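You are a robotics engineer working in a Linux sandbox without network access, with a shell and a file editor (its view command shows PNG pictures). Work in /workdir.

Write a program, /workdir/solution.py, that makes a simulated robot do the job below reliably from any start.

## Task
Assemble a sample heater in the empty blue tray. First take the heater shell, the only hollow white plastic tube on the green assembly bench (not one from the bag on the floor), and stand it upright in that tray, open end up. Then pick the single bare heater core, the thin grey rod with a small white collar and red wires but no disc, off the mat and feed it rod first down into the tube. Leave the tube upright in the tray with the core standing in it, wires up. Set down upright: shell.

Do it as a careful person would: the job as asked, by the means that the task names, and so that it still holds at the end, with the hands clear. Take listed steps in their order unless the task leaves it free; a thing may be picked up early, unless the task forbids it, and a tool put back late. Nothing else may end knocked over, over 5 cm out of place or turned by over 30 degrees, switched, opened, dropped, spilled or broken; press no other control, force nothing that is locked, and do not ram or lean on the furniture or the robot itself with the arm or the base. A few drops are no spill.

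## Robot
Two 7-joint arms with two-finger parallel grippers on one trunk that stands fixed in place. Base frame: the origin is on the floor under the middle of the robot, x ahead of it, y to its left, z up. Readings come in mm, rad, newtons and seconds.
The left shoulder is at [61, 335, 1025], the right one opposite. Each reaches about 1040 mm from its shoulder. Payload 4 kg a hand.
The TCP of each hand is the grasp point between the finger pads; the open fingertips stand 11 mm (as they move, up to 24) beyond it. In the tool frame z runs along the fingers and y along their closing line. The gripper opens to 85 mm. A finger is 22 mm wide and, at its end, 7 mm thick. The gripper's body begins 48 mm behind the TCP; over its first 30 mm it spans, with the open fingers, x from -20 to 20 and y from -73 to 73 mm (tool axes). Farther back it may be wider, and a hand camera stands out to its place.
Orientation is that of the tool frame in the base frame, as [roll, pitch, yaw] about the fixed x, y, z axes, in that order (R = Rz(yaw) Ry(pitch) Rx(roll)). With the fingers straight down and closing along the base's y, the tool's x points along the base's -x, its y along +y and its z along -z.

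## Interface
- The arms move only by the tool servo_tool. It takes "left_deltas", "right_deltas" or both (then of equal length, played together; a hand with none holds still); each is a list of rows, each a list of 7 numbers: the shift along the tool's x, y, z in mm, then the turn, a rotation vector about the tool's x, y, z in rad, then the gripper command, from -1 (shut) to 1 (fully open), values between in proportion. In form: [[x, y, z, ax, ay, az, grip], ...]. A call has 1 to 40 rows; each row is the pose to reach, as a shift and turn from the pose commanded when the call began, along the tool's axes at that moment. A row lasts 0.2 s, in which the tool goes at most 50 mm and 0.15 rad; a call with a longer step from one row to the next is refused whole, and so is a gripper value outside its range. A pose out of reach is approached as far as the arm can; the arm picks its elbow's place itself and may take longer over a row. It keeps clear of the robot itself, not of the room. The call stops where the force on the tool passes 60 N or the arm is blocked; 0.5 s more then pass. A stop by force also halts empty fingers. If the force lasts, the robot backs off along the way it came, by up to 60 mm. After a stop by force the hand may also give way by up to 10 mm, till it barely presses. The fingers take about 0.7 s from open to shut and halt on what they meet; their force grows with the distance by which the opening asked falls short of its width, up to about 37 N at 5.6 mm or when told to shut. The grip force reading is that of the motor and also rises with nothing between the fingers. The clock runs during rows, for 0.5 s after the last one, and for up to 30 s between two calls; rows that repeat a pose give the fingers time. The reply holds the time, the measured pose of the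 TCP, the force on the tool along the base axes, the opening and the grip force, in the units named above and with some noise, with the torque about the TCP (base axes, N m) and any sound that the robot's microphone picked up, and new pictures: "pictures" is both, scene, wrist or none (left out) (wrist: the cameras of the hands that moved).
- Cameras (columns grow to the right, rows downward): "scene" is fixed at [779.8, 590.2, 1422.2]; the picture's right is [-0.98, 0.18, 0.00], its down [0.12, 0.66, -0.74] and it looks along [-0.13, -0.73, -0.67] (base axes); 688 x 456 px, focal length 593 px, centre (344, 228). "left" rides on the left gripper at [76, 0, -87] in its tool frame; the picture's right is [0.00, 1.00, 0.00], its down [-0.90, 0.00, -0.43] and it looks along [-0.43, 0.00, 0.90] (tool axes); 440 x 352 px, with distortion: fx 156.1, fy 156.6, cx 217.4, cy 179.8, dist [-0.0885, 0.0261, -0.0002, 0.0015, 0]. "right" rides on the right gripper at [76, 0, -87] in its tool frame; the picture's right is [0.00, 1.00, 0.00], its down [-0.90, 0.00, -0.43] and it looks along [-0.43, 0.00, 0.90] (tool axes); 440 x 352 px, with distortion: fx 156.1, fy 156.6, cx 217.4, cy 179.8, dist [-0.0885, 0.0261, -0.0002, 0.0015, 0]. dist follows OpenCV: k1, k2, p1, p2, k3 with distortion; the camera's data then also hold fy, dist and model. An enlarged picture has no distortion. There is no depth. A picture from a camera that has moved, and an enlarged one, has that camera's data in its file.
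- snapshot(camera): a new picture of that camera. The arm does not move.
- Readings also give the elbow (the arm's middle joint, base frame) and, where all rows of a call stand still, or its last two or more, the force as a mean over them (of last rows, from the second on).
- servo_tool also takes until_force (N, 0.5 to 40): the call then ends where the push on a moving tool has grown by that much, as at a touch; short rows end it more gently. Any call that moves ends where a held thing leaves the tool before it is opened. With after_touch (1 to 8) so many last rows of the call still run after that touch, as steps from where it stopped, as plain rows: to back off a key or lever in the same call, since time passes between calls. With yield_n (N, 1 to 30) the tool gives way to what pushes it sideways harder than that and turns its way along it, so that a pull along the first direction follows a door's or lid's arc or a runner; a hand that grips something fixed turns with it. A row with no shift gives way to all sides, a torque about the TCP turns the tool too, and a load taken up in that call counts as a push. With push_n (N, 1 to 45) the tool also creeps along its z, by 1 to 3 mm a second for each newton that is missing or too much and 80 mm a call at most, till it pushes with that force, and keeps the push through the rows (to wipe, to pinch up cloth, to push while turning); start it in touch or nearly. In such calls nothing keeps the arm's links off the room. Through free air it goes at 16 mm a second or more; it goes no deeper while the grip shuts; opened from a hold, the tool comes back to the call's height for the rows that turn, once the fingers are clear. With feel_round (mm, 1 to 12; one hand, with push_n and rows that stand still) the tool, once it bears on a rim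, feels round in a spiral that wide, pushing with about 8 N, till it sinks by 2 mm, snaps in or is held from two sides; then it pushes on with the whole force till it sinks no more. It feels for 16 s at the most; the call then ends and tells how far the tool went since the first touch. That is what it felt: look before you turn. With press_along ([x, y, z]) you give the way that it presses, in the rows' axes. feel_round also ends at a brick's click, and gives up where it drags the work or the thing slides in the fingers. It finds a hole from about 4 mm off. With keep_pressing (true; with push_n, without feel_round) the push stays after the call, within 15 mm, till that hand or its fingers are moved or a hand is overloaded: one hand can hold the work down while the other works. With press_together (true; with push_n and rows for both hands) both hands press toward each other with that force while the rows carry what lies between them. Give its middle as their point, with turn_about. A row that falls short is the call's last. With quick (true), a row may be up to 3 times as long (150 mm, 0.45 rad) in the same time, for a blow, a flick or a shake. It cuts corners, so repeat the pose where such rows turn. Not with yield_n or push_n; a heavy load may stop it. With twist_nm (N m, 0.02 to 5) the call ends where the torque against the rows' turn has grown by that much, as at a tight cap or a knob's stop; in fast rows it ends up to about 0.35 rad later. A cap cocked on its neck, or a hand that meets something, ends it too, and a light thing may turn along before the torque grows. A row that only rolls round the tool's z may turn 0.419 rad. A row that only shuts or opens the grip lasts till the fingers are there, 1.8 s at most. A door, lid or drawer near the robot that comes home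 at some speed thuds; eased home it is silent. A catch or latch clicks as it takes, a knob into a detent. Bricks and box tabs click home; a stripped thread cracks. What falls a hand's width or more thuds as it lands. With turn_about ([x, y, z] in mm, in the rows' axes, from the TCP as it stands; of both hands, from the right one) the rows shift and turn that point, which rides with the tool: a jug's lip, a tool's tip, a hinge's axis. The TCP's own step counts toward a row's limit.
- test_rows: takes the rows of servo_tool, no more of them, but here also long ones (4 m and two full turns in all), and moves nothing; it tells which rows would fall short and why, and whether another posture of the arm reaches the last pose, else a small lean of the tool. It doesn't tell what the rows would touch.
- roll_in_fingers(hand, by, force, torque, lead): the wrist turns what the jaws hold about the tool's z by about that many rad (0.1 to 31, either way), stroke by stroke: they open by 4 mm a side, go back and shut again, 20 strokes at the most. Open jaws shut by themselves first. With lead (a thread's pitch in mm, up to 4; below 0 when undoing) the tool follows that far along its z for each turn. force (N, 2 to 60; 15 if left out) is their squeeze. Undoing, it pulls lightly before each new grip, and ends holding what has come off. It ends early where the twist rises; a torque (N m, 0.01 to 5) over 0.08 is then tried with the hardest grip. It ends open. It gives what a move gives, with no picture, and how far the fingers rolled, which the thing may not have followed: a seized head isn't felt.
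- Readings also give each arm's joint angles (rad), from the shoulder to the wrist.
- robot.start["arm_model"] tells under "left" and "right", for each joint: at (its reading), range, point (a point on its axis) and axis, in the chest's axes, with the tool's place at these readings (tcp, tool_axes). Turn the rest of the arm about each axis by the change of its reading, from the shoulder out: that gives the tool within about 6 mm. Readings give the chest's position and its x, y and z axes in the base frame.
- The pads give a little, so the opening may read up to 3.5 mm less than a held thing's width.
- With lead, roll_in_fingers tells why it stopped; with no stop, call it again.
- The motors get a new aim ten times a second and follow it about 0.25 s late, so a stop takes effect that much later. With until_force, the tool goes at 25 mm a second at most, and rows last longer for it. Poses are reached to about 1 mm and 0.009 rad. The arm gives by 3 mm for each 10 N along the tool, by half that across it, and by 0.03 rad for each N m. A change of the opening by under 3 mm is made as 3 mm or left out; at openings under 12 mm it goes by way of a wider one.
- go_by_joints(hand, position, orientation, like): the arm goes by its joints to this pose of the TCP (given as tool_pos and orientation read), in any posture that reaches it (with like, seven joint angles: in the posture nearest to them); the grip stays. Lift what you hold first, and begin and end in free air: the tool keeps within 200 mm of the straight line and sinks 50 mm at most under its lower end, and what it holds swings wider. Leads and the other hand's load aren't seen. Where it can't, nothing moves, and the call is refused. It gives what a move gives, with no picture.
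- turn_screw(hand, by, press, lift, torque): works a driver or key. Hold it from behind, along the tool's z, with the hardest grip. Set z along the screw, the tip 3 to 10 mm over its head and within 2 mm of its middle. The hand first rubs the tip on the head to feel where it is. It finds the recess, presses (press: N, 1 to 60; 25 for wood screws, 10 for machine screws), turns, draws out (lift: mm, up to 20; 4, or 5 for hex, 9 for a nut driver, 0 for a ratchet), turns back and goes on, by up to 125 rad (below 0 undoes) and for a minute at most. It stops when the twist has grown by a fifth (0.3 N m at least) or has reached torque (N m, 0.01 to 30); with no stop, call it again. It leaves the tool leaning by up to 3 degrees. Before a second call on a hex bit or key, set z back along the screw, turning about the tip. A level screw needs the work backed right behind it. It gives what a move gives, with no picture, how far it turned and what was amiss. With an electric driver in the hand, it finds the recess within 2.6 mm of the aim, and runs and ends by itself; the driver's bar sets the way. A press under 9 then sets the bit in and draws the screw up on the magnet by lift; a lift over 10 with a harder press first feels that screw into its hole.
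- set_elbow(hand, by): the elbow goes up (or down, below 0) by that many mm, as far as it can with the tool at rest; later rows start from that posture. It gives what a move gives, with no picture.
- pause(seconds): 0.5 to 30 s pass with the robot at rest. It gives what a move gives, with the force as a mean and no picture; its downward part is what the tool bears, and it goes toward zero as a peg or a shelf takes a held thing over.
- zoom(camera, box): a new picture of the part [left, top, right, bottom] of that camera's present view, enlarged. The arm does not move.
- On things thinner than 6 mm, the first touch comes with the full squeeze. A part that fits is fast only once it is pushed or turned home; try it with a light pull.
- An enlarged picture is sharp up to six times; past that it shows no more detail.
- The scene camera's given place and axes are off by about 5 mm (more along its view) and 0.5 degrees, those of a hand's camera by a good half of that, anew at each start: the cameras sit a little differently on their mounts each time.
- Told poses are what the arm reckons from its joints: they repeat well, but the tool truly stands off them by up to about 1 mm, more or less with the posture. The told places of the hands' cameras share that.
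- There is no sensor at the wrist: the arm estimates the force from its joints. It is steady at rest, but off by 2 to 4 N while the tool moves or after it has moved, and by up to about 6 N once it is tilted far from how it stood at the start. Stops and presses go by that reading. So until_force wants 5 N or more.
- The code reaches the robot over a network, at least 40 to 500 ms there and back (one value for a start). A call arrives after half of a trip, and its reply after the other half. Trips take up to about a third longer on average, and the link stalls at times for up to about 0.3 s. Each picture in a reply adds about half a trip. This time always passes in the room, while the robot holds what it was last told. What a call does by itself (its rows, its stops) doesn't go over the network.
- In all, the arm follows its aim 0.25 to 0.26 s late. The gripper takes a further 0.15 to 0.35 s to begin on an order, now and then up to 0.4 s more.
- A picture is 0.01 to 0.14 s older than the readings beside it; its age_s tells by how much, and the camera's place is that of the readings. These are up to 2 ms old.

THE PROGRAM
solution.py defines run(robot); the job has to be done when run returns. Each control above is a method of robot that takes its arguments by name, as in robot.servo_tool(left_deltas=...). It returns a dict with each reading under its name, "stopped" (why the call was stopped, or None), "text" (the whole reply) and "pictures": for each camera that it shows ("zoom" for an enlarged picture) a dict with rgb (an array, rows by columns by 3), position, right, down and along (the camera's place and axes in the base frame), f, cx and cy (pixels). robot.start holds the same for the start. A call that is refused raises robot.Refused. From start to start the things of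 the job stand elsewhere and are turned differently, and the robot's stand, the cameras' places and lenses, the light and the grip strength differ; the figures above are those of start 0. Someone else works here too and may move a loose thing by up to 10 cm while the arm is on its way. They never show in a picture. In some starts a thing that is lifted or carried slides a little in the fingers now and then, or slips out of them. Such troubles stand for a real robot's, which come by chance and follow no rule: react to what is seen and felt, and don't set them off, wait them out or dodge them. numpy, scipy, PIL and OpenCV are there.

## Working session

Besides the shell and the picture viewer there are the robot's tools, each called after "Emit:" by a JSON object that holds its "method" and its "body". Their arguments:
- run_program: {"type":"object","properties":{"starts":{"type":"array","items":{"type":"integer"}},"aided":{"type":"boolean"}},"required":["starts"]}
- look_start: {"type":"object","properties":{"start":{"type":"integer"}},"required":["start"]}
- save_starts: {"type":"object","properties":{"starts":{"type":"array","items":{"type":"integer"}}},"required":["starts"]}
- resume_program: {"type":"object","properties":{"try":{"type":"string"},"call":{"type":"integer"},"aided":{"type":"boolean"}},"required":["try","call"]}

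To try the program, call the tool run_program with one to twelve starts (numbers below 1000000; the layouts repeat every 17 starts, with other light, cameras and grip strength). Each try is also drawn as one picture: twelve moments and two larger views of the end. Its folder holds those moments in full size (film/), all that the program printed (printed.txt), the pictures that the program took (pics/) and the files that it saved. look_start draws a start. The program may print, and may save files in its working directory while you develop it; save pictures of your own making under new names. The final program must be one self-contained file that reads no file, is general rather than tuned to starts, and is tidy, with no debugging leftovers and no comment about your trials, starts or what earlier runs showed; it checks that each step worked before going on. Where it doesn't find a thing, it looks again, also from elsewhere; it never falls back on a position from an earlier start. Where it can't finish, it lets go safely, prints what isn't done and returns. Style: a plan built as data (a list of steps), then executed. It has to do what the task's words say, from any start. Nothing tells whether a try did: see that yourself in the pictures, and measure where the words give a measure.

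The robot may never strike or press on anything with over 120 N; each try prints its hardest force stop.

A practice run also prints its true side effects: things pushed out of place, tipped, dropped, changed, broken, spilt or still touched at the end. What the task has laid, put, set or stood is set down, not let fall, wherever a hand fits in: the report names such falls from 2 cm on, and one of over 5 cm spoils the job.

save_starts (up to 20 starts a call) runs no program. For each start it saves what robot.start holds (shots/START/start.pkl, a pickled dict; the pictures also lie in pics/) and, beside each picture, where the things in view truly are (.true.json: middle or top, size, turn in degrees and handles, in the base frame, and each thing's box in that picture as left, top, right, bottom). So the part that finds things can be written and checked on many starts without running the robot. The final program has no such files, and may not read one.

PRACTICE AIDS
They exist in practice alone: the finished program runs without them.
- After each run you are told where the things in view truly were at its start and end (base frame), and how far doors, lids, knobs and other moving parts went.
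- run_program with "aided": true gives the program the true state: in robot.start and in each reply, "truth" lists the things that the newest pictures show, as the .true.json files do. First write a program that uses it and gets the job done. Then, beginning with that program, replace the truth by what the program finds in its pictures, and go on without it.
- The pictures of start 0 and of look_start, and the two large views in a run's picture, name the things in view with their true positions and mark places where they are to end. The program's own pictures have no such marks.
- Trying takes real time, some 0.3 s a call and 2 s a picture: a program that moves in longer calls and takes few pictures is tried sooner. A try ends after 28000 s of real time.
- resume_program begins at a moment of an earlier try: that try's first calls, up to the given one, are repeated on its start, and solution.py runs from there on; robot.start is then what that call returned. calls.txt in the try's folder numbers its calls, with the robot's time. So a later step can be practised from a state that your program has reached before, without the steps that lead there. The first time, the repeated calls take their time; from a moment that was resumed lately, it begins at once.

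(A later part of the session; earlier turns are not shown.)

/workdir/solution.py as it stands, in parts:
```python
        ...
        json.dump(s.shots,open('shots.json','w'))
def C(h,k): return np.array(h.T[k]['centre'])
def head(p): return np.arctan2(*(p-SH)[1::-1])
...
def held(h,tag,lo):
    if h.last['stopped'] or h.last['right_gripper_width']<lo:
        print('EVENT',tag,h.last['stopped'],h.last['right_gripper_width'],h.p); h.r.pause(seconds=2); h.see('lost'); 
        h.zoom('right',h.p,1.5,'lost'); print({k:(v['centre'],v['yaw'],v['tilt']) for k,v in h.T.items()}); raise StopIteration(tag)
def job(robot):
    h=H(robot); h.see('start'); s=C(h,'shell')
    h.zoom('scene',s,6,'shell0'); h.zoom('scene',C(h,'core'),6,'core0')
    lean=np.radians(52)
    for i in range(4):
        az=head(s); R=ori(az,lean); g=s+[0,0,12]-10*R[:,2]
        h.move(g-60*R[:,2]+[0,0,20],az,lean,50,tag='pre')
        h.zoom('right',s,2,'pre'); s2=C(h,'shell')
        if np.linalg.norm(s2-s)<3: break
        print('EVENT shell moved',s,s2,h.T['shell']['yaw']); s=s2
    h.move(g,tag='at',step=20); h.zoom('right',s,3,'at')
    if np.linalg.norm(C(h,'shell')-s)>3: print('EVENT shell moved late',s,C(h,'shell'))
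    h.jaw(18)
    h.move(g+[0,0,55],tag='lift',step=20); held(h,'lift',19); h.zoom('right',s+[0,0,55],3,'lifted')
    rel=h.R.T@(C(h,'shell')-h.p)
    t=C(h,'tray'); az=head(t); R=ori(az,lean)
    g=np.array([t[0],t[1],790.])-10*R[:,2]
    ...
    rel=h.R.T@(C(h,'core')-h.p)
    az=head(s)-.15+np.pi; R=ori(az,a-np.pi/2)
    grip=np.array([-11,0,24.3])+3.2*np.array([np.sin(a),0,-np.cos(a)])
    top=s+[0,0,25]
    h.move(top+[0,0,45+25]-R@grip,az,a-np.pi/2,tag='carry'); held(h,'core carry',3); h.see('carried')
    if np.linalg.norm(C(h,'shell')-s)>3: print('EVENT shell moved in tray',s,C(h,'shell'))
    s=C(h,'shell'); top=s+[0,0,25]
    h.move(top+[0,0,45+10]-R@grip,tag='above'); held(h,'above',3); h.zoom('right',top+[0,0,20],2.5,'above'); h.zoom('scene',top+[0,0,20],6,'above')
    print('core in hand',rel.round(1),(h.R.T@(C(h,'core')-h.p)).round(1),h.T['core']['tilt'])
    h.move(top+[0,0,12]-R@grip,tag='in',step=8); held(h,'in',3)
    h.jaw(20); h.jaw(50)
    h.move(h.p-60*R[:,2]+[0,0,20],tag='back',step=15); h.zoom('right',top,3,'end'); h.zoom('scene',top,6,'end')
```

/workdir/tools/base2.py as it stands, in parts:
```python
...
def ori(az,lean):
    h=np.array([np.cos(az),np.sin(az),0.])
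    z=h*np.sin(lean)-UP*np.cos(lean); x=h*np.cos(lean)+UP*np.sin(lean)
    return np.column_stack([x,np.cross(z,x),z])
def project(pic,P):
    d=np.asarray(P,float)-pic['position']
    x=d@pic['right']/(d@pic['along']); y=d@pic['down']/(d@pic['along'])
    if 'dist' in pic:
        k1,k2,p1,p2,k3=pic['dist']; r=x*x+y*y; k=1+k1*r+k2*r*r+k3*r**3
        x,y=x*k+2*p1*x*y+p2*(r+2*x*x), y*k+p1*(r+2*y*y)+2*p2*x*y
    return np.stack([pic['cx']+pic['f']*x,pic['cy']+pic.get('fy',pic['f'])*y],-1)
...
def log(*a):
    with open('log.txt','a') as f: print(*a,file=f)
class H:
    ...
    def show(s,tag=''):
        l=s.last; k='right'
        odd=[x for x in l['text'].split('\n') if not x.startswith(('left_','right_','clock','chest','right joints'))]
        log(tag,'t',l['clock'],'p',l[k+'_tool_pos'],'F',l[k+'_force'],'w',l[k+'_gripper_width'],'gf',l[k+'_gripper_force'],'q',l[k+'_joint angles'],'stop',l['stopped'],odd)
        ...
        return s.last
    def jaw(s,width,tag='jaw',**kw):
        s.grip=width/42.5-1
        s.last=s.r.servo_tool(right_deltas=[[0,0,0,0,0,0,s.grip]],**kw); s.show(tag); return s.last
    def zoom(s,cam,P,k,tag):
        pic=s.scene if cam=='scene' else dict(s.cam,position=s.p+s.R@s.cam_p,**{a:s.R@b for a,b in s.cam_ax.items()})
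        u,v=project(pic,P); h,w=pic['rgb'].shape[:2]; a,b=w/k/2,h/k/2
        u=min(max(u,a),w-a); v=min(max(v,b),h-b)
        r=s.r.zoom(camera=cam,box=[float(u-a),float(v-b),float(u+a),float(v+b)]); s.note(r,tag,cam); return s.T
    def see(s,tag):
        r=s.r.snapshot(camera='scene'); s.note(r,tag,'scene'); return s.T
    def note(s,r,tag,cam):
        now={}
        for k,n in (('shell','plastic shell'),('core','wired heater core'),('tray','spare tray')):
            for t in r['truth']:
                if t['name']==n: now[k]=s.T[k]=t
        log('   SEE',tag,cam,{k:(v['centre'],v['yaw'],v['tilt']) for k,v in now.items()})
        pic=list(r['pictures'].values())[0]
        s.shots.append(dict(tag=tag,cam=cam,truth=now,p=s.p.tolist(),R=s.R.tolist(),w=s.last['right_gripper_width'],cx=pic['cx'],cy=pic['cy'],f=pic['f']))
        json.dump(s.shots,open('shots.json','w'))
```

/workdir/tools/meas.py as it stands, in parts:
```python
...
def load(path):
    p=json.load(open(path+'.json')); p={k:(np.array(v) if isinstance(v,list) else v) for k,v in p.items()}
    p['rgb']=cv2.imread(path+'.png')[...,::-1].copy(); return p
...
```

Emit:
{"method": "run_program", "body": {"starts": [1,4,5,6,7,8,9,10,11,12,13,14], "aided": true}}

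```text
start 1: the program ran to its end; ended at 31 s after 24 calls; force stops 0; side effects: none; picture: runs/006_start1/film.png
truly, at the start (base frame, mm): plastic shell middle [883.0, 35.0, 775.0], turned -52.0 degrees; spare tray middle [715.0, 179.0, 768.0], turned -91.0 degrees; wired heater core middle [720.0, -88.0, 753.0], turned 0.0 degrees; first shell bore top [883.0, 35.0, 752.0], turned -52.0 degrees
truly, at the end (base frame, mm): plastic shell middle [883.0, 35.0, 775.0], turned -52.0 degrees; spare tray middle [715.0, 179.0, 768.0], turned -91.0 degrees; first shell bore top [883.0, 35.0, 752.0], turned -52.0 degrees; sleeve tub lid middle [1000.0, 49.0, 798.0], turned -90.0 degrees; sleeve tub middle [1000.0, 49.0, 775.0], turned -90.0 degrees; fibre wick middle [1193.0, 98.0, 867.0], turned 0.0 degrees; insulating sleeve middle [1192.0, 1.0, 861.0], turned 0.0 degrees; plastic shell middle [1192.0, 195.0, 869.0], turned 0.0 degrees; fibre wick middle [1223.0, 98.0, 867.0], turned 4.0 degrees; insulating sleeve middle [1222.0, 1.0, 861.0], turned 4.0 degrees; middle second small parts cabinet drawer middle [1235.0, 98.0, 887.0], slid to 0.0 (shut 0.0, open 125.0); middle third small parts cabinet drawer middle [1235.0, 1.0, 887.0], slid to 0.0 (shut 0.0, open 125.0); silicone disc middle [1191.0, -96.0, 862.0], turned -90.0 degrees; plastic shell middle [1222.0, 195.0, 869.0], turned 4.0 degrees; top second small parts cabinet drawer middle [1235.0, 98.0, 984.0], slid to 0.0 (shut 0.0, open 125.0); bottom second small parts cabinet drawer middle [1235.0, 98.0, 790.0], slid to 0.0 (shut 0.0, open 125.0)
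truly, parts that move: middle left small parts cabinet drawer slides from 0 (shut) to 125 (open) mm: 0 at the start, 0 to 0 on the way, 0 at the end; bottom left small parts cabinet drawer slides from 0 (shut) to 125 (open) mm: 0 at the start, 0 to 0 on the way, 0 at the end; middle second small parts cabinet drawer slides from 0 (shut) to 125 (open) mm: 0 at the start, 0 to 0 on the way, 0 at the end; middle third small parts cabinet drawer slides from 0 (shut) to 125 (open) mm: 0 at the start, 0 to 0 on the way, 0 at the end; bottom second small parts cabinet drawer slides from 0 (shut) to 125 (open) mm: 0 at the start, 0 to 0 on the way, 0 at the end; top second small parts cabinet drawer slides from 0 (shut) to 125 (open) mm: 0 at the start, 0 to 0 on the way, 0 at the end; bottom third small parts cabinet drawer slides from 0 (shut) to 125 (open) mm: 0 at the start, 0 to 0 on the way, 0 at the end; bottom right small parts cabinet drawer slides from 0 (shut) to 125 (open) mm: 0 at the start, 0 to 0 on the way, 0 at the end
EVENT shell moved [883.  35. 775.] [1192.  195.  869.] 0.0
EVENT shell moved [1192.  195.  869.] [1222.  195.  869.] 4.0
EVENT lift None 18.3 [953.1  76.1 887.8]
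{'shell': ([1192.0, 195.0, 869.0], 0.0, 90), 'core': ([720.0, -88.0, 753.0], 0.0, 89), 'tray': ([715.0, 179.0, 768.0], -91.0, 0)}
EVENT end lift

start 4: the program ran to its end; ended at 61 s after 50 calls; force stops 0; side effects: none; picture: runs/006_start4/film.png
truly, at the start (base frame, mm): plastic shell middle [915.0, -214.0, 775.0], turned 90.0 degrees; spare tray middle [685.0, 82.0, 768.0], turned 170.0 degrees; wired heater core middle [670.0, -188.0, 753.0], turned 0.0 degrees; first shell bore top [915.0, -214.0, 752.0], turned 90.0 degrees; crumpled empty polythene bag middle [688.0, -627.0, 768.0]; finished heater unit middle [897.0, -384.0, 757.0], turned 0.0 degrees
truly, at the end (base frame, mm): plastic shell middle [684.0, 82.0, 778.0], turned 115.0 degrees; spare tray middle [685.0, 82.0, 768.0], turned 170.0 degrees; wired heater core middle [686.0, 85.0, 791.0], turned -29.0 degrees; first shell bore top [684.0, 82.0, 755.0], turned 115.0 degrees; sleeve tub lid middle [950.0, -51.0, 798.0], turned -90.0 degrees; sleeve tub middle [950.0, -51.0, 775.0], turned -90.0 degrees
truly, parts that move: middle right small parts cabinet drawer slides from 0 (shut) to 125 (open) mm: 0 at the start, 0 to 0 on the way, 0 at the end; bottom right small parts cabinet drawer slides from 0 (shut) to 125 (open) mm: 0 at the start, 0 to 0 on the way, 0 at the end; middle third small parts cabinet drawer slides from 0 (shut) to 125 (open) mm: 0 at the start, 0 to 0 on the way, 0 at the end; bottom third small parts cabinet drawer slides from 0 (shut) to 125 (open) mm: 0 at the start, 0 to 0 on the way, 0 at the end
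shell in hand [-9.4 -0.1 16.9] [-9.1 -0.8 16.6] 0
core in hand [-4.3  0.4 30.3] [-4.   0.1 30.9] 1

start 5: the program ran to its end; ended at 50 s after 42 calls; force stops 0; side effects: none; picture: runs/006_start5/film.png
truly, at the start (base frame, mm): plastic shell middle [831.0, -63.0, 775.0], turned 30.0 degrees; spare tray middle [717.0, 113.0, 768.0], turned -81.0 degrees; wired heater core middle [720.0, -138.0, 753.0], turned 0.0 degrees; first shell bore top [831.0, -63.0, 752.0], turned 30.0 degrees
truly, at the end (base frame, mm): plastic shell middle [717.0, 113.0, 778.0], turned 44.0 degrees; spare tray middle [717.0, 113.0, 768.0], turned -81.0 degrees; wired heater core middle [713.0, 113.0, 792.0], turned 171.0 degrees; first shell bore top [717.0, 113.0, 755.0], turned 44.0 degrees; sleeve tub lid middle [1000.0, -1.0, 798.0], turned -90.0 degrees; sleeve tub middle [1000.0, -1.0, 775.0], turned -90.0 degrees
truly, parts that move: bottom third small parts cabinet drawer slides from 0 (shut) to 125 (open) mm: 0 at the start, 0 to 0 on the way, 0 at the end; bottom right small parts cabinet drawer slides from 0 (shut) to 125 (open) mm: 0 at the start, 0 to 0 on the way, 0 at the end
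EVENT shell moved late [831. -63. 775.] [1192.  145.  869.]
shell in hand [274.1 -76.1 316. ] [-10.3   0.   18.5] 0
core in hand [-5.1 -0.1 30.1] [-5.5 -0.4 29.7] 1

start 6: the program ran to its end; ended at 43 s after 42 calls; force stops 0; side effects: none; picture: runs/006_start6/film.png
truly, at the start (base frame, mm): plastic shell middle [864.0, -84.0, 775.0], turned 156.0 degrees; spare tray middle [732.0, 168.0, 768.0], turned -100.0 degrees; wired heater core middle [720.0, -88.0, 753.0], turned 0.0 degrees; first shell bore top [864.0, -84.0, 752.0], turned 156.0 degrees
truly, at the end (base frame, mm): plastic shell middle [732.0, 168.0, 778.0], turned 177.0 degrees; spare tray middle [732.0, 168.0, 768.0], turned -100.0 degrees; wired heater core middle [727.0, 166.0, 792.0], turned 105.0 degrees; first shell bore top [732.0, 168.0, 755.0], turned 177.0 degrees; sleeve tub lid middle [1000.0, 49.0, 798.0], turned -90.0 degrees; sleeve tub middle [1000.0, 49.0, 775.0], turned -90.0 degrees
EVENT shell moved late [864. -84. 775.] [1192.  195.  869.]
shell in hand [ 266.6 -168.2  304.2] [-9.7 -0.5 17.2] 1
core in hand [-4.   0.2 29.5] [-3.7 -0.6 30.5] 1

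start 7: the program ran to its end; ended at 62 s after 42 calls; force stops 0; side effects: none; picture: runs/006_start7/film.png
truly, at the start (base frame, mm): plastic shell middle [877.0, -239.0, 775.0], turned 19.0 degrees; spare tray middle [757.0, 6.0, 768.0], turned 91.0 degrees; wired heater core middle [720.0, -188.0, 753.0], turned 0.0 degrees; first shell bore top [877.0, -239.0, 752.0], turned 19.0 degrees
truly, at the end (base frame, mm): plastic shell middle [757.0, 6.0, 778.0], turned 38.0 degrees; spare tray middle [757.0, 6.0, 768.0], turned 91.0 degrees; wired heater core middle [753.0, 7.0, 792.0], turned 74.0 degrees; first shell bore top [757.0, 6.0, 755.0], turned 38.0 degrees; sleeve tub lid middle [1000.0, -51.0, 798.0], turned -90.0 degrees; sleeve tub middle [1000.0, -51.0, 775.0], turned -90.0 degrees
truly, parts that move: bottom right small parts cabinet drawer slides from 0 (shut) to 125 (open) mm: 0 at the start, 0 to 0 on the way, 0 at the end; bottom third small parts cabinet drawer slides from 0 (shut) to 125 (open) mm: 0 at the start, 0 to 0 on the way, 0 at the end; bottom second small parts cabinet drawer slides from 0 (shut) to 125 (open) mm: 0 at the start, 0 to 0 on the way, 0 at the end
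shell in hand [-8.6  0.2 16.9] [-8.9  0.  17.4] 0
core in hand [-4.3  0.3 29. ] [-5.8 -0.  27.8] 1

start 8: the program ran to its end; ended at 57 s after 42 calls; force stops 0; side effects: none; picture: runs/006_start8/film.png
truly, at the start (base frame, mm): plastic shell middle [915.0, -195.0, 775.0], turned 126.0 degrees; spare tray middle [729.0, 84.0, 768.0], turned 67.0 degrees; wired heater core middle [720.0, -188.0, 753.0], turned 0.0 degrees; first shell bore top [915.0, -195.0, 752.0], turned 126.0 degrees
truly, at the end (base frame, mm): plastic shell middle [729.0, 85.0, 778.0], turned 148.0 degrees; spare tray middle [729.0, 84.0, 768.0], turned 67.0 degrees; wired heater core middle [726.0, 80.0, 792.0], turned 148.0 degrees; first shell bore top [729.0, 85.0, 755.0], turned 148.0 degrees; sleeve tub lid middle [1000.0, -51.0, 798.0], turned -90.0 degrees; sleeve tub middle [1000.0, -51.0, 775.0], turned -90.0 degrees
truly, parts that move: middle right small parts cabinet drawer slides from 0 (shut) to 125 (open) mm: 0 at the start, 0 to 0 on the way, 0 at the end; bottom second small parts cabinet drawer slides from 0 (shut) to 125 (open) mm: 0 at the start, 0 to 0 on the way, 0 at the end
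shell in hand [-9.2 -0.5 17.3] [-9.1 -0.3 17.7] 1
core in hand [-4.5  0.3 29.5] [-4.4  0.8 29.7] 1

start 9: the program ran to its end; ended at 42 s after 42 calls; force stops 0; side effects: none; picture: runs/006_start9/film.png
truly, at the start (base frame, mm): plastic shell middle [901.0, -124.0, 775.0], turned -63.0 degrees; spare tray middle [760.0, 130.0, 768.0], turned -90.0 degrees; wired heater core middle [720.0, -138.0, 753.0], turned 0.0 degrees; first shell bore top [901.0, -124.0, 752.0], turned -63.0 degrees
truly, at the end (base frame, mm): plastic shell middle [761.0, 130.0, 778.0], turned -43.0 degrees; spare tray middle [760.0, 130.0, 768.0], turned -90.0 degrees; wired heater core middle [758.0, 127.0, 792.0], turned 137.0 degrees; first shell bore top [761.0, 130.0, 755.0], turned -43.0 degrees; sleeve tub lid middle [1000.0, -1.0, 798.0], turned -89.0 degrees; sleeve tub middle [1000.0, -1.0, 775.0], turned -89.0 degrees
truly, parts that move: bottom right small parts cabinet drawer slides from 0 (shut) to 125 (open) mm: 0 at the start, 0 to 0 on the way, 0 at the end; bottom second small parts cabinet drawer slides from 0 (shut) to 125 (open) mm: 0 at the start, 0 to 0 on the way, 0 at the end; bottom left small parts cabinet drawer slides from 0 (shut) to 125 (open) mm: 0 at the start, 0 to 0 on the way, 0 at the end
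shell in hand [-9.  -0.5 17.7] [-8.9 -0.7 17.5] 0
core in hand [-4.7 -0.  28.6] [-4.6  0.2 28.9] 1

start 10: the program ran to its end; ended at 13 s after 18 calls; force stops 0; side effects: none; picture: runs/006_start10/film.png
truly, at the start (base frame, mm): plastic shell middle [879.0, -184.0, 775.0], turned 169.0 degrees; spare tray middle [810.0, 80.0, 768.0], turned -90.0 degrees; wired heater core middle [770.0, -188.0, 753.0], turned 0.0 degrees; first shell bore top [879.0, -184.0, 752.0], turned 169.0 degrees; crumpled empty polythene bag middle [788.0, -627.0, 768.0]
truly, at the end (base frame, mm): plastic shell middle [879.0, -184.0, 775.0], turned 169.0 degrees; spare tray middle [810.0, 80.0, 768.0], turned -90.0 degrees; wired heater core middle [770.0, -188.0, 753.0], turned 0.0 degrees; first shell bore top [879.0, -184.0, 752.0], turned 169.0 degrees; crumpled empty polythene bag middle [788.0, -627.0, 768.0]
EVENT lift None 18.4 [ 572.3 -317.   950.8]
{'shell': ([879.0, -184.0, 775.0], 169.0, 0), 'core': ([770.0, -188.0, 753.0], 0.0, 89), 'tray': ([810.0, 80.0, 768.0], -90.0, 0)}
EVENT end lift

start 11: the program ran to its end; ended at 17 s after 18 calls; force stops 0; side effects: none; picture: runs/006_start11/film.png
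truly, at the start (base frame, mm): plastic shell middle [861.0, -185.0, 775.0], turned -141.0 degrees; spare tray middle [657.0, 63.0, 768.0], turned -17.0 degrees; wired heater core middle [670.0, -188.0, 753.0], turned 0.0 degrees; first shell bore top [861.0, -185.0, 752.0], turned -141.0 degrees; crumpled empty polythene bag middle [688.0, -627.0, 768.0]
truly, at the end (base frame, mm): plastic shell middle [861.0, -185.0, 775.0], turned -141.0 degrees; spare tray middle [657.0, 63.0, 768.0], turned -17.0 degrees; wired heater core middle [670.0, -188.0, 753.0], turned 0.0 degrees; first shell bore top [861.0, -185.0, 752.0], turned -141.0 degrees; crumpled empty polythene bag middle [688.0, -627.0, 768.0]; finished heater unit middle [897.0, -384.0, 757.0], turned 0.0 degrees; finished heater unit middle [938.0, -382.0, 757.0], turned 4.0 degrees
EVENT lift None 18.0 [ 567.4 -335.1  991.2]
{'shell': ([861.0, -185.0, 775.0], -141.0, 0), 'core': ([670.0, -188.0, 753.0], 0.0, 89), 'tray': ([657.0, 63.0, 768.0], -17.0, 0)}
EVENT end lift

start 12: the program ran to its end; ended at 42 s after 42 calls; force stops 0; side effects: none; picture: runs/006_start12/film.png
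truly, at the start (base frame, mm): plastic shell middle [836.0, -77.0, 775.0], turned 175.0 degrees; spare tray middle [760.0, 130.0, 768.0], turned -90.0 degrees; wired heater core middle [720.0, -138.0, 753.0], turned 0.0 degrees; first shell bore top [836.0, -77.0, 752.0], turned 175.0 degrees
truly, at the end (base frame, mm): plastic shell middle [760.0, 130.0, 778.0], turned -170.0 degrees; spare tray middle [760.0, 130.0, 768.0], turned -90.0 degrees; wired heater core middle [756.0, 128.0, 792.0], turned 118.0 degrees; first shell bore top [760.0, 130.0, 755.0], turned -170.0 degrees; sleeve tub lid middle [1000.0, -1.0, 798.0], turned -90.0 degrees; sleeve tub middle [1000.0, -1.0, 775.0], turned -90.0 degrees
EVENT shell moved late [836. -77. 775.] [1192.  145.  869.]
shell in hand [272.5 -99.1 315. ] [247.9 226.6 283.6] 90
core in hand [-6.1  0.3 30.7] [-5.2  0.4 30.3] 3

start 13: the program ran to its end; ended at 47 s after 50 calls; force stops 0; side effects: none; picture: runs/006_start13/film.png
truly, at the start (base frame, mm): plastic shell middle [891.0, -100.0, 775.0], turned 157.0 degrees; spare tray middle [728.0, 176.0, 768.0], turned 75.0 degrees; wired heater core middle [720.0, -88.0, 753.0], turned 0.0 degrees; first shell bore top [891.0, -100.0, 752.0], turned 157.0 degrees; crumpled empty polythene bag middle [739.0, -527.0, 768.0]
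truly, at the end (base frame, mm): plastic shell middle [728.0, 176.0, 778.0], turned 179.0 degrees; spare tray middle [728.0, 176.0, 768.0], turned 75.0 degrees; wired heater core middle [769.0, 127.0, 757.0], turned 99.0 degrees; first shell bore top [728.0, 176.0, 755.0], turned 179.0 degrees; sleeve tub lid middle [1000.0, 49.0, 798.0], turned -90.0 degrees; sleeve tub middle [1000.0, 49.0, 775.0], turned -90.0 degrees
truly, parts that move: bottom right small parts cabinet drawer slides from 0 (shut) to 125 (open) mm: 0 at the start, 0 to 0 on the way, 0 at the end
EVENT shell moved late [ 891. -100.  775.] [1192.  195.  869.]
shell in hand [ 249.5 -201.8  284.3] [-9.3  0.2 16.7] 0
core in hand [-3.3 -0.3 29.8] [-2.9 -0.5 29.7] 13

start 14: the program ran to its end; ended at 46 s after 42 calls; force stops 0; side effects: none; picture: runs/006_start14/film.png
truly, at the start (base frame, mm): plastic shell middle [882.0, -134.0, 775.0], turned 12.0 degrees; spare tray middle [712.0, 68.0, 768.0], turned -173.0 degrees; wired heater core middle [670.0, -138.0, 753.0], turned 0.0 degrees; first shell bore top [882.0, -134.0, 752.0], turned 12.0 degrees
truly, at the end (base frame, mm): plastic shell middle [712.0, 68.0, 778.0], turned 31.0 degrees; spare tray middle [712.0, 68.0, 768.0], turned -173.0 degrees; wired heater core middle [712.0, 64.0, 792.0], turned 175.0 degrees; first shell bore top [712.0, 68.0, 755.0], turned 31.0 degrees; sleeve tub lid middle [950.0, -1.0, 798.0], turned -90.0 degrees; sleeve tub middle [950.0, -1.0, 775.0], turned -90.0 degrees
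truly, parts that move: middle right small parts cabinet drawer slides from 0 (shut) to 125 (open) mm: 0 at the start, 0 to 0 on the way, 0 at the end; bottom third small parts cabinet drawer slides from 0 (shut) to 125 (open) mm: 0 at the start, 0 to 0 on the way, 0 at the end; bottom second small parts cabinet drawer slides from 0 (shut) to 125 (open) mm: 0 at the start, 0 to 0 on the way, 0 at the end; middle left small parts cabinet drawer slides from 0 (shut) to 125 (open) mm: 0 at the start, 0 to 0 on the way, 0 at the end; top left small parts cabinet drawer slides from 0 (shut) to 125 (open) mm: 0 at the start, 0 to 0 on the way, 0 at the end
shell in hand [-9.5  0.7 17.4] [-8.7  0.  18.2] 1
core in hand [-3.8  0.1 28.8] [-5.9 -0.1 30.5] 3
```

```bash
cd /workdir; grep -v SEE runs/006_start10/log.txt | cut -c1-420 | head -5; echo; grep -v SEE runs/006_start4/log.txt | cut -c1-400 | head -5; echo;  cut -c1-330 runs/006_start13/log.txt | tail -28 | sed "s/'tray'.*//"; grep -h "\['" runs/006_start*/log.txt | sed 's/.*stop //' | sed 's/[0-9.]\+/N/g' | sort | uniq -c
```

```text
pre t 2.5 p [573.4, -316.2, 956.1] F [-1.5, -1.2, -2.8] w 50.4 gf 0.1 q [0.52, 1.175, 1.724, 1.225, -1.223, 2.053, -3.06] stop None ['right hand out of reach, approached as far as the arm can: row 7 (row 7: joint 6, 7 at its end (1 is at the shoulder); short by 12.0 mm and 0.087 rad)']
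pre t 3.3 p [573.4, -316.4, 955.0] F [-1.2, -1.0, -2.9] w 50.4 gf 0.0 q [0.52, 1.175, 1.723, 1.23, -1.223, 2.051, -3.065] stop None ['right hand out of reach, approached as far as the arm can: row 1 (row 1: joint 6, 7 at its end (1 is at the shoulder); short by 15.0 mm and 0.122 rad)']
pre t 4.1 p [573.3, -316.5, 954.9] F [-1.3, -1.2, -2.7] w 50.4 gf 0.3 q [0.52, 1.175, 1.723, 1.23, -1.223, 2.051, -3.065] stop None ['right hand out of reach, approached as far as the arm can: row 1 (row 1: joint 6, 7 at its end (1 is at the shoulder); short by 15.0 mm and 0.122 rad)']
at t 5.0 p [572.4, -317.1, 953.6] F [-1.1, -0.6, -1.8] w 50.4 gf 0.0 q [0.52, 1.173, 1.721, 1.246, -1.227, 2.046, -3.063] stop None ['right hand out of reach, approached as far as the arm can: row 1 (row 1: joint 6, 7 at its end (1 is at the shoulder); short by 12.0 mm and 0.07 rad)']
at t 5.8 p [572.5, -317.1, 953.2] F [-1.9, -0.9, -1.8] w 50.4 gf 0.1 q [0.522, 1.175, 1.721, 1.246, -1.227, 2.044, -3.061] stop None ['right hand out of reach, approached as far as the arm can: row 1 (row 1: joint 6, 7 at its end (1 is at the shoulder); short by 12.0 mm and 0.07 rad)']

pre t 7.9 p [860.4, -221.9, 850.2] F [0.6, -1.9, 3.1] w 50.6 gf 0.1 q [0.07, 0.965, -0.105, 1.407, -0.297, -0.141, 0.365] stop None []
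at t 9.9 p [907.2, -216.2, 793.0] F [0.1, -2.0, 1.8] w 50.6 gf 0.1 q [0.098, 1.145, -0.066, 1.183, -0.3, -0.094, 0.36] stop None []
jaw t 12.8 p [907.7, -214.7, 792.9] F [0.8, -1.5, 1.6] w 21.1 gf 17.4 q [0.101, 1.145, -0.063, 1.18, -0.302, -0.091, 0.358] stop None []
lift t 14.1 p [906.5, -215.2, 847.8] F [1.7, -1.0, 0.7] w 21.1 gf 16.5 q [0.113, 1.049, -0.033, 1.201, -0.314, -0.023, 0.344] stop None []
carry t 18.1 p [679.2, 77.2, 848.4] F [-2.3, -0.9, 2.0] w 21.1 gf 17.0 q [0.456, 0.878, -0.199, 1.674, -0.304, -0.328, 0.408] stop None []

   SEE over right {'shell': ([728.0, 176.0, 778.0], 179.0, 0), 'core': ([720.0, -88.0, 753.0], 0.0, 89), 
   SEE over scene {'shell': ([728.0, 176.0, 778.0], 179.0, 0), 'core': ([720.0, -88.0, 753.0], 0.0, 89), 
hover t 25.6 p [720.2, -109.7, 793.7] F [0.7, -1.4, 1.0] w 25.5 gf 0.0 q [-0.387, 1.529, -1.183, 0.883, 0.269, 1.051, 1.543] stop None []
   SEE hover right {'shell': ([728.0, 176.0, 778.0], 179.0, 0), 'core': ([720.0, -88.0, 753.0], 0.0, 89), 
low t 26.4 p [720.5, -109.3, 777.9] F [0.5, -1.3, 1.9] w 25.5 gf 0.1 q [-0.377, 1.555, -1.178, 0.859, 0.272, 1.058, 1.567] stop None []
at t 27.2 p [719.8, -109.7, 772.9] F [0.9, -1.6, 1.2] w 25.5 gf 0.1 q [-0.384, 1.559, -1.173, 0.874, 0.274, 1.038, 1.566] stop None []
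jaw t 28.5 p [720.0, -110.1, 773.1] F [1.9, -2.1, 1.1] w 5.4 gf 38.0 q [-0.384, 1.559, -1.173, 0.873, 0.274, 1.038, 1.566] stop None []
lift t 30.1 p [719.3, -109.4, 882.9] F [1.8, -1.3, 0.7] w 5.4 gf 38.0 q [-0.387, 1.388, -1.194, 0.887, 0.22, 1.126, 1.457] stop None []
   SEE core lifted right {'shell': ([728.0, 176.0, 778.0], 179.0, 0), 'core': ([719.0, -87.0, 863.0], 1.0, 89), 
carry t 35.3 p [702.6, 116.8, 886.3] F [0.9, 0.0, -0.2] w 5.4 gf 38.2 q [0.468, 1.182, -0.85, 0.641, 1.031, 1.236, 2.342] stop None ['right hand out of reach, approached as far as the arm can: row 19 (row 19: the arm would meet the other arm; short by 8.0 mm and 0.035 rad)']
carry t 36.8 p [702.6, 116.6, 887.6] F [-0.1, -0.3, 0.4] w 5.4 gf 37.9 q [0.468, 1.18, -0.85, 0.639, 1.031, 1.237, 2.344] stop None ['right hand out of reach, approached as far as the arm can: row 1 (row 1: the arm would meet the other arm; short by 13.0 mm and 0.105 rad)']
carry t 37.6 p [702.6, 116.7, 887.7] F [0.0, -0.4, 0.5] w 5.4 gf 38.2 q [0.468, 1.18, -0.85, 0.639, 1.031, 1.237, 2.344] stop None ['right hand out of reach, approached as far as the arm can: row 1 (row 1: the arm would meet the other arm; short by 13.0 mm and 0.105 rad)']
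   SEE carried scene {'shell': ([728.0, 176.0, 778.0], 179.0, 0), 'core': ([716.0, 119.0, 861.0], 101.0, 13), 
above t 38.4 p [702.6, 116.7, 887.5] F [-0.1, -0.4, 0.3] w 5.4 gf 37.9 q [0.468, 1.18, -0.85, 0.639, 1.031, 1.237, 2.344] stop None ['right hand out of reach, approached as far as the arm can: row 1 (row 1: the arm would meet the other arm; short by 13.0 mm and 0.105 rad)']
above t 39.2 p [702.6, 116.7, 887.6] F [0.0, -0.3, 0.6] w 5.4 gf 38.1 q [0.468, 1.18, -0.85, 0.639, 1.031, 1.237, 2.344] stop None ['right hand out of reach, approached as far as the arm can: row 1 (row 1: the arm would meet the other arm; short by 13.0 mm and 0.105 rad)']
above t 39.9 p [702.6, 116.7, 887.6] F [0.0, -0.3, 0.4] w 5.4 gf 38.3 q [0.468, 1.18, -0.85, 0.639, 1.031, 1.237, 2.344] stop None ['right hand out of reach, approached as far as the arm can: row 1 (row 1: the arm would meet the other arm; short by 13.0 mm and 0.105 rad)']
   SEE above right {'shell': ([728.0, 176.0, 778.0], 179.0, 0), 'core': ([716.0, 119.0, 861.0], 101.0, 13), 
   SEE above scene {'shell': ([728.0, 176.0, 778.0], 179.0, 0), 'core': ([716.0, 119.0, 861.0], 101.0, 13), 
in t 40.9 p [702.6, 116.7, 887.6] F [-0.1, -0.3, 0.4] w 5.4 gf 38.1 q [0.468, 1.18, -0.85, 0.639, 1.031, 1.237, 2.344] stop None ['right hand out of reach, approached as far as the arm can: row 1 (row 1: the arm would meet the other arm; short by 5.0 mm and 0.035 rad)']
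in t 41.6 p [702.6, 116.7, 887.6] F [-0.1, -0.3, 0.6] w 5.4 gf 38.4 q [0.468, 1.18, -0.85, 0.639, 1.031, 1.237, 2.344] stop None ['right hand out of reach, approached as far as the arm can: row 1 (row 1: the arm would meet the other arm; short by 5.0 mm and 0.035 rad)']
in t 42.4 p [702.6, 116.7, 887.6] F [-0.1, -0.2, 0.5] w 5.4 gf 38.3 q [0.468, 1.18, -0.85, 0.639, 1.031, 1.237, 2.344] stop None ['right hand out of reach, approached as far as the arm can: row 1 (row 1: the arm would meet the other arm; short by 5.0 mm and 0.035 rad)']
jaw t 43.6 p [702.6, 116.7, 887.6] F [0.0, -0.3, 0.5] w 20.1 gf 0.0 q [0.468, 1.18, -0.85, 0.639, 1.031, 1.237, 2.344] stop None []
jaw t 44.9 p [702.6, 116.7, 887.6] F [0.0, -0.3, 0.5] w 50.0 gf 0.2 q [0.468, 1.18, -0.85, 0.639, 1.031, 1.237, 2.344] stop None []
back t 45.7 p [702.6, 116.7, 887.6] F [0.0, -0.3, 0.5] w 50.0 gf 0.1 q [0.468, 1.18, -0.85, 0.639, 1.031, 1.237, 2.344] stop None ['right hand out of reach, approached as far as the arm can: row 1 (row 1: the arm would meet the other arm; short by 10.0 mm and 0.052 rad)']
back t 46.4 p [702.6, 116.7, 887.6] F [0.0, -0.4, 0.4] w 50.0 gf 0.1 q [0.468, 1.18, -0.85, 0.639, 1.031, 1.237, 2.344] stop None ['right hand out of reach, approached as far as the arm can: row 1 (row 1: the arm would meet the other arm; short by 10.0 mm and 0.052 rad)']
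back t 47.2 p [702.6, 116.7, 887.6] F [-0.1, -0.3, 0.4] w 50.0 gf 0.0 q [0.468, 1.18, -0.85, 0.639, 1.031, 1.237, 2.344] stop None ['right hand out of reach, approached as far as the arm can: row 1 (row 1: the arm would meet the other arm; short by 10.0 mm and 0.052 rad)']
   SEE end right {'shell': ([728.0, 176.0, 778.0], 179.0, 0), 'core': ([769.0, 127.0, 757.0], 99.0, 89), 
   SEE end scene {'shell': ([728.0, 176.0, 778.0], 179.0, 0), 'core': ([769.0, 127.0, 757.0], 99.0, 89), 
     12 None ['right hand out of reach, approached as far as the arm can: row N (row N: joint N at its end (N is at the shoulder); short by N mm and N rad)']
     18 None ['right hand out of reach, approached as far as the arm can: row N (row N: joint N, N at its end (N is at the shoulder); short by N mm and N rad)']
     24 None ['right hand out of reach, approached as far as the arm can: row N (row N: the arm would meet the other arm; short by N mm and N rad)']
```

Emit:
{"method": "save_starts", "body": {"starts": [17,18,19,20,21,22,23,24,25,26,27,28,29,30,31,32,33,44,45,61]}}

```text
shots/17: start.pkl, pics/000_scene.true.json, pics/000_right.true.json, pics/000_left.true.json
shots/18: start.pkl, pics/000_scene.true.json, pics/000_right.true.json, pics/000_left.true.json
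shots/19: start.pkl, pics/000_scene.true.json, pics/000_right.true.json, pics/000_left.true.json
shots/20: start.pkl, pics/000_scene.true.json, pics/000_right.true.json, pics/000_left.true.json
shots/21: start.pkl, pics/000_scene.true.json, pics/000_right.true.json, pics/000_left.true.json
shots/22: start.pkl, pics/000_scene.true.json, pics/000_right.true.json, pics/000_left.true.json
shots/23: start.pkl, pics/000_scene.true.json, pics/000_right.true.json, pics/000_left.true.json
shots/24: start.pkl, pics/000_scene.true.json, pics/000_right.true.json, pics/000_left.true.json
shots/25: start.pkl, pics/000_scene.true.json, pics/000_right.true.json, pics/000_left.true.json
shots/26: start.pkl, pics/000_scene.true.json, pics/000_right.true.json, pics/000_left.true.json
shots/27: start.pkl, pics/000_scene.true.json, pics/000_right.true.json, pics/000_left.true.json
shots/28: start.pkl, pics/000_scene.true.json, pics/000_right.true.json, pics/000_left.true.json
shots/29: start.pkl, pics/000_scene.true.json, pics/000_right.true.json, pics/000_left.true.json
shots/30: start.pkl, pics/000_scene.true.json, pics/000_right.true.json, pics/000_left.true.json
shots/31: start.pkl, pics/000_scene.true.json, pics/000_right.true.json, pics/000_left.true.json
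shots/32: start.pkl, pics/000_scene.true.json, pics/000_right.true.json, pics/000_left.true.json
shots/33: start.pkl, pics/000_scene.true.json, pics/000_right.true.json, pics/000_left.true.json
shots/44: start.pkl, pics/000_scene.true.json, pics/000_right.true.json, pics/000_left.true.json
shots/45: start.pkl, pics/000_scene.true.json, pics/000_right.true.json, pics/000_left.true.json
shots/61: start.pkl, pics/000_scene.true.json, pics/000_right.true.json, pics/000_left.true.json
```

```bash
cd /workdir; python3 -c "
import pickle,json,numpy as np,os
for s in sorted(map(int,os.listdir('shots')),key=lambda s:(s%17,s)):
    d=pickle.load(open(f'shots/{s}/start.pkl','rb'))
    t=json.load(open(f'shots/{s}/pics/000_scene.true.json'))['things']
    r=d['pictures']['right']
    print(s,np.round(d['right_joint angles'],1),np.round(d['left_joint angles'],1),np.round(d['right_tool_pos']),np.round(d['pictures']['scene']['position']),r['f'],[x['centre'][:2] for x in t[:3]])
"; grep "\['" runs/006_start4/log.txt | cut -c1-20,130-400 | head -3
```

```text
0 [-0.4  0.5 -0.9  1.5  0.4  1.4  2.5] [ 0.1  0.4 -0.5  1.4  0.2  1.4  2.5] [ 496. -223. 1023.] [ 780.  590. 1422.] 156.1 [[934.0, -101.0], [760.0, 130.0], [720.0, -138.0]]
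17 [-0.4  0.5 -0.9  1.6  0.4  1.3  2.6] [-0.2  0.4 -0.6  1.5  0.3  1.2  2.7] [ 480. -254. 1016.] [1036. -447. 1498.] 156.1 [[934.0, -101.0], [760.0, 130.0], [720.0, -138.0]]
1 [ 0.   0.6 -0.6  1.3  0.3  1.3  2.5] [-0.2  0.6 -0.9  1.5  0.5  1.3  2.4] [ 522. -149. 1006.] [1216.  336. 1344.] 156.1 [[883.0, 35.0], [715.0, 179.0], [720.0, -88.0]]
18 [-0.   0.3 -0.7  1.4  0.2  1.5  2.5] [-0.2  0.5 -0.8  1.4  0.4  1.3  2.5] [ 439. -139. 1084.] [ 761. -452. 1516.] 156.1 [[883.0, 35.0], [715.0, 179.0], [720.0, -88.0]]
2 [-0.6  0.5 -1.3  1.4  0.5  1.6  2.5] [ 0.2  0.3 -0.5  1.4  0.2  1.5  2.5] [ 473. -268. 1080.] [ 677.  639. 1301.] 156.1 [[788.0, -67.0], [683.0, 96.0], [670.0, -138.0]]
19 [-0.4  0.3 -1.   1.5  0.3  1.5  2.5] [ 0.1  0.3 -0.5  1.4  0.2  1.4  2.5] [ 418. -192. 1084.] [ 870.  457. 1506.] 156.1 [[788.0, -67.0], [683.0, 96.0], [670.0, -138.0]]
3 [-0.8  0.6 -1.5  1.5  0.6  1.6  2.5] [-0.1  0.5 -0.7  1.3  0.3  1.4  2.5] [ 454. -300. 1076.] [1164.  306. 1548.] 156.1 [[925.0, -128.0], [716.0, 95.0], [720.0, -138.0]]
20 [-0.3  0.6 -1.   1.5  0.5  1.4  2.5] [-0.2  0.5 -0.7  1.5  0.3  1.3  2.6] [ 501. -210. 1012.] [1182.  431. 1384.] 156.1 [[925.0, -128.0], [716.0, 95.0], [720.0, -138.0]]
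4 [-0.7  0.7 -1.2  1.5  0.6  1.4  2.6] [ 0.2  0.4 -0.5  1.4  0.2  1.4  2.4] [ 524. -345.  991.] [ 818.  591. 1369.] 156.1 [[915.0, -214.0], [685.0, 82.0], [670.0, -188.0]]
21 [-0.7  0.5 -1.4  1.5  0.5  1.6  2.5] [ 0.1  0.4 -0.6  1.4  0.2  1.4  2.4] [ 461. -287. 1084.] [1250.  105. 1496.] 156.1 [[915.0, -214.0], [685.0, 82.0], [670.0, -188.0]]
5 [-0.7  0.7 -1.4  1.6  0.7  1.5  2.3] [-0.1  0.3 -0.6  1.5  0.2  1.4  2.6] [ 474. -267. 1015.] [1081.  294. 1484.] 156.1 [[831.0, -63.0], [717.0, 113.0], [720.0, -138.0]]
22 [-0.6  0.6 -1.3  1.4  0.5  1.5  2.5] [ 0.1  0.3 -0.5  1.4  0.1  1.4  2.5] [ 480. -254. 1068.] [1216.   81. 1464.] 156.1 [[831.0, -63.0], [717.0, 113.0], [720.0, -138.0]]
6 [-0.1  0.6 -0.8  1.5  0.4  1.3  2.5] [-0.2  0.5 -0.8  1.6  0.4  1.2  2.6] [ 514. -177.  983.] [1283.  -92. 1345.] 156.1 [[864.0, -84.0], [732.0, 168.0], [720.0, -88.0]]
23 [-0.3  0.5 -0.9  1.4  0.4  1.4  2.5] [-0.3  0.5 -0.9  1.5  0.4  1.3  2.5] [ 506. -199. 1038.] [ 956.  425. 1538.] 156.1 [[864.0, -84.0], [732.0, 168.0], [720.0, -88.0]]
7 [-0.8  0.6 -1.5  1.5  0.6  1.6  2.5] [ 0.1  0.4 -0.6  1.4  0.2  1.4  2.5] [ 450. -306. 1068.] [ 893. -659. 1423.] 156.1 [[877.0, -239.0], [757.0, 6.0], [720.0, -188.0]]
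24 [-0.8  0.6 -1.4  1.5  0.6  1.6  2.5] [ 0.2  0.6 -0.5  1.2  0.3  1.4  2.5] [ 459. -292. 1069.] [1176.   85. 1502.] 156.1 [[877.0, -239.0], [757.0, 6.0], [720.0, -188.0]]
8 [-0.6  0.6 -1.3  1.5  0.6  1.5  2.4] [-0.   0.5 -0.6  1.4  0.3  1.3  2.6] [ 478. -259. 1050.] [ 997.  620. 1326.] 156.1 [[915.0, -195.0], [729.0, 84.0], [720.0, -188.0]]
25 [-0.6  0.4 -1.3  1.5  0.4  1.5  2.4] [ 0.1  0.6 -0.5  1.4  0.3  1.3  2.5] [ 412. -205. 1085.] [ 756. -517. 1554.] 156.1 [[915.0, -195.0], [729.0, 84.0], [720.0, -188.0]]
9 [-0.5  0.3 -1.1  1.6  0.3  1.5  2.5] [-0.4  0.4 -1.1  1.5  0.3  1.5  2.4] [ 412. -205. 1083.] [ 997.  423. 1549.] 156.1 [[901.0, -124.0], [760.0, 130.0], [720.0, -138.0]]
26 [-0.7  0.6 -1.4  1.5  0.6  1.5  2.4] [ 0.   0.4 -0.7  1.4  0.3  1.4  2.4] [ 469. -274. 1051.] [ 668. -627. 1446.] 156.1 [[901.0, -124.0], [760.0, 130.0], [720.0, -138.0]]
10 [ 0.6  0.5  1.   1.6 -0.4  1.3 -2.7] [-0.2  0.5 -0.8  1.4  0.4  1.4  2.5] [ 495. -355.  990.] [1029.  310. 1560.] 156.1 [[879.0, -184.0], [810.0, 80.0], [770.0, -188.0]]
27 [-0.7  0.6 -1.4  1.5  0.6  1.5  2.5] [-0.1  0.5 -0.6  1.4  0.3  1.3  2.6] [ 469. -276. 1067.] [ 656.  543. 1480.] 156.1 [[879.0, -184.0], [810.0, 80.0], [770.0, -188.0]]
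44 [-0.7  0.7 -1.4  1.6  0.7  1.5  2.3] [-0.1  0.6 -0.7  1.4  0.4  1.3  2.5] [ 471. -270. 1013.] [1187. -124. 1550.] 156.1 [[879.0, -184.0], [810.0, 80.0], [770.0, -188.0]]
61 [ 0.5  0.6  0.9  1.4 -0.5  1.4 -2.7] [ 0.3  0.4 -0.4  1.4  0.1  1.4  2.5] [ 564. -349.  990.] [1184. -225. 1515.] 156.1 [[879.0, -184.0], [810.0, 80.0], [770.0, -188.0]]
11 [ 0.7  0.5  1.2  1.5 -0.5  1.5 -2.6] [ 0.2  0.4 -0.4  1.4  0.1  1.4  2.5] [ 496. -377. 1044.] [1162.  247. 1448.] 156.1 [[861.0, -185.0], [657.0, 63.0], [670.0, -188.0]]
28 [-0.7  0.7 -1.2  1.4  0.6  1.5  2.6] [ 0.2  0.4 -0.4  1.4  0.1  1.4  2.5] [ 523. -347. 1023.] [ 982.  469. 1407.] 156.1 [[861.0, -185.0], [657.0, 63.0], [670.0, -188.0]]
45 [ 0.5  0.5  0.9  1.6 -0.4  1.3 -2.7] [ 0.1  0.3 -0.5  1.5  0.2  1.4  2.5] [ 506. -371. 1007.] [ 990.  499. 1369.] 156.1 [[861.0, -185.0], [657.0, 63.0], [670.0, -188.0]]
12 [-0.4  0.5 -1.   1.5  0.5  1.3  2.5] [ 0.   0.3 -0.6  1.5  0.2  1.4  2.6] [ 487. -242. 1010.] [ 792. -594. 1400.] 156.1 [[836.0, -77.0], [760.0, 130.0], [720.0, -138.0]]
29 [-0.3  0.5 -1.   1.4  0.4  1.5  2.5] [-0.1  0.5 -0.6  1.4  0.3  1.3  2.6] [ 504. -202. 1047.] [1166.  -58. 1505.] 156.1 [[836.0, -77.0], [760.0, 130.0], [720.0, -138.0]]
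13 [-0.3  0.5 -0.9  1.5  0.4  1.3  2.5] [-0.   0.6 -0.7  1.3  0.4  1.4  2.5] [ 502. -208.  993.] [1066. -453. 1370.] 156.1 [[891.0, -100.0], [728.0, 176.0], [720.0, -88.0]]
30 [-0.4  0.6 -1.   1.5  0.5  1.3  2.5] [ 0.1  0.4 -0.6  1.5  0.2  1.3  2.4] [ 498. -218.  991.] [1008.  417. 1519.] 156.1 [[891.0, -100.0], [728.0, 176.0], [720.0, -88.0]]
14 [-0.5  0.4 -1.3  1.5  0.4  1.5  2.4] [-0.1  0.5 -0.8  1.4  0.4  1.3  2.5] [ 412. -203. 1083.] [ 801. -681. 1310.] 156.1 [[882.0, -134.0], [712.0, 68.0], [670.0, -138.0]]
31 [-0.8  0.6 -1.5  1.5  0.6  1.6  2.5] [-0.1  0.5 -0.7  1.4  0.3  1.4  2.6] [ 448. -308. 1081.] [ 903. -475. 1576.] 156.1 [[882.0, -134.0], [712.0, 68.0], [670.0, -138.0]]
15 [-0.6  0.4 -1.3  1.6  0.4  1.5  2.4] [ 0.   0.3 -0.6  1.4  0.2  1.4  2.5] [ 410. -208. 1084.] [ 839. -621. 1422.] 156.1 [[909.0, -126.0], [670.0, 87.0], [670.0, -138.0]]
32 [-0.7  0.7 -1.4  1.6  0.7  1.5  2.3] [-0.2  0.5 -0.8  1.4  0.4  1.4  2.5] [ 473. -268. 1018.] [1178. -513. 1798.] 156.1 [[909.0, -126.0], [670.0, 87.0], [670.0, -138.0]]
16 [-0.5  0.5 -1.1  1.4  0.5  1.5  2.5] [ 0.1  0.4 -0.6  1.4  0.2  1.4  2.4] [ 488. -240. 1051.] [ 832.  622. 1303.] 156.1 [[775.0, -101.0], [710.0, 130.0], [670.0, -138.0]]
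33 [-0.5  0.6 -1.2  1.5  0.5  1.4  2.4] [-0.1  0.6 -0.8  1.4  0.4  1.3  2.5] [ 483. -248. 1025.] [ 743.  453. 1509.] 156.1 [[775.0, -101.0], [710.0, 130.0], [670.0, -138.0]]
carry t 44.9 p [667.e ['right hand out of reach, approached as far as the arm can: row 22 (row 22: the arm would meet the other arm; short by 7.0 mm and 0.07 rad)']
carry t 45.9 p [667.e ['right hand out of reach, approached as far as the arm can: row 1 (row 1: the arm would meet the other arm; short by 8.0 mm and 0.07 rad)']
carry t 47.0 p [667.e ['right hand out of reach, approached as far as the arm can: row 1 (row 1: the arm would meet the other arm; short by 7.0 mm and 0.07 rad)']
```

```bash
cd /workdir; python3 - <<'EOF'
import re
b=open('tools/base2.py').read()
b=b.replace("if t['name']==n: now[k]=s.T[k]=t","if t['name']==n and t['centre'][0]<1130: now[k]=s.T[k]=t")
b=b.replace("    def jaw(s,","""    def joints(s,hand,p,az,lean,like):
        s.last=s.r.go_by_joints(hand=hand,position=[float(v) for v in p],orientation=Rot.from_matrix(ori(az,lean)).as_euler('xyz').tolist(),like=like)
        if hand=='right': s.az,s.lean=az,lean
        s.show('joints '+hand); log('  left',s.last['left_tool_pos'],s.last['left_joint angles'])
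    def jaw(s,""")
b=b.replace("        u,v=project(pic,P)","        if cam=='left': pic=s.r.snapshot(camera='left')['pictures']['left']\n        u,v=project(pic,P)")
open('tools/base2.py','w').write(b)
s=open('solution.py').read()
s=s[s.index('def C(h,k)'):]
s=s.replace("    lean=np.radians(52)\n","""    lean=np.radians(52)
    h.joints('left',[480,420,980],np.radians(-40),np.radians(30),[-.4,.3,-.3,1.9,.6,.6,-1.])
    h.joints('right',[620,-260,940],np.radians(10),np.radians(40),[0,.4,-.3,1.9,.2,.2,.2])
    h.see('ready'); h.zoom('right',np.array([800,-100,750.]),1.3,'ready')
    if np.linalg.norm(C(h,'shell')-s)>3: print('EVENT shell moved early',s,C(h,'shell'))
""")
s=s.replace("    print('core in hand'","""    la=az-np.pi-np.pi/2; h.joints('left',top+[0,0,60]-170*np.array([np.cos(la),np.sin(la),0]),la,np.radians(55),[-.4,.6,-.3,1.9,.6,.6,-1.]); h.zoom('left',top+[0,0,15],2.5,'above')
    print('core in hand'""")
s=s.replace("held(h,'in',3)\n","held(h,'in',3); h.zoom('left',top,2.5,'in')\n")
s=s.replace("h.zoom('right',top,3,'end');","h.zoom('right',top,3,'end'); h.zoom('left',top,3,'end');")
open('tools/probe_job.py','w').write(s)
open('solution.py','w').write(b+s)
EOF
```

```text
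(no output)
```

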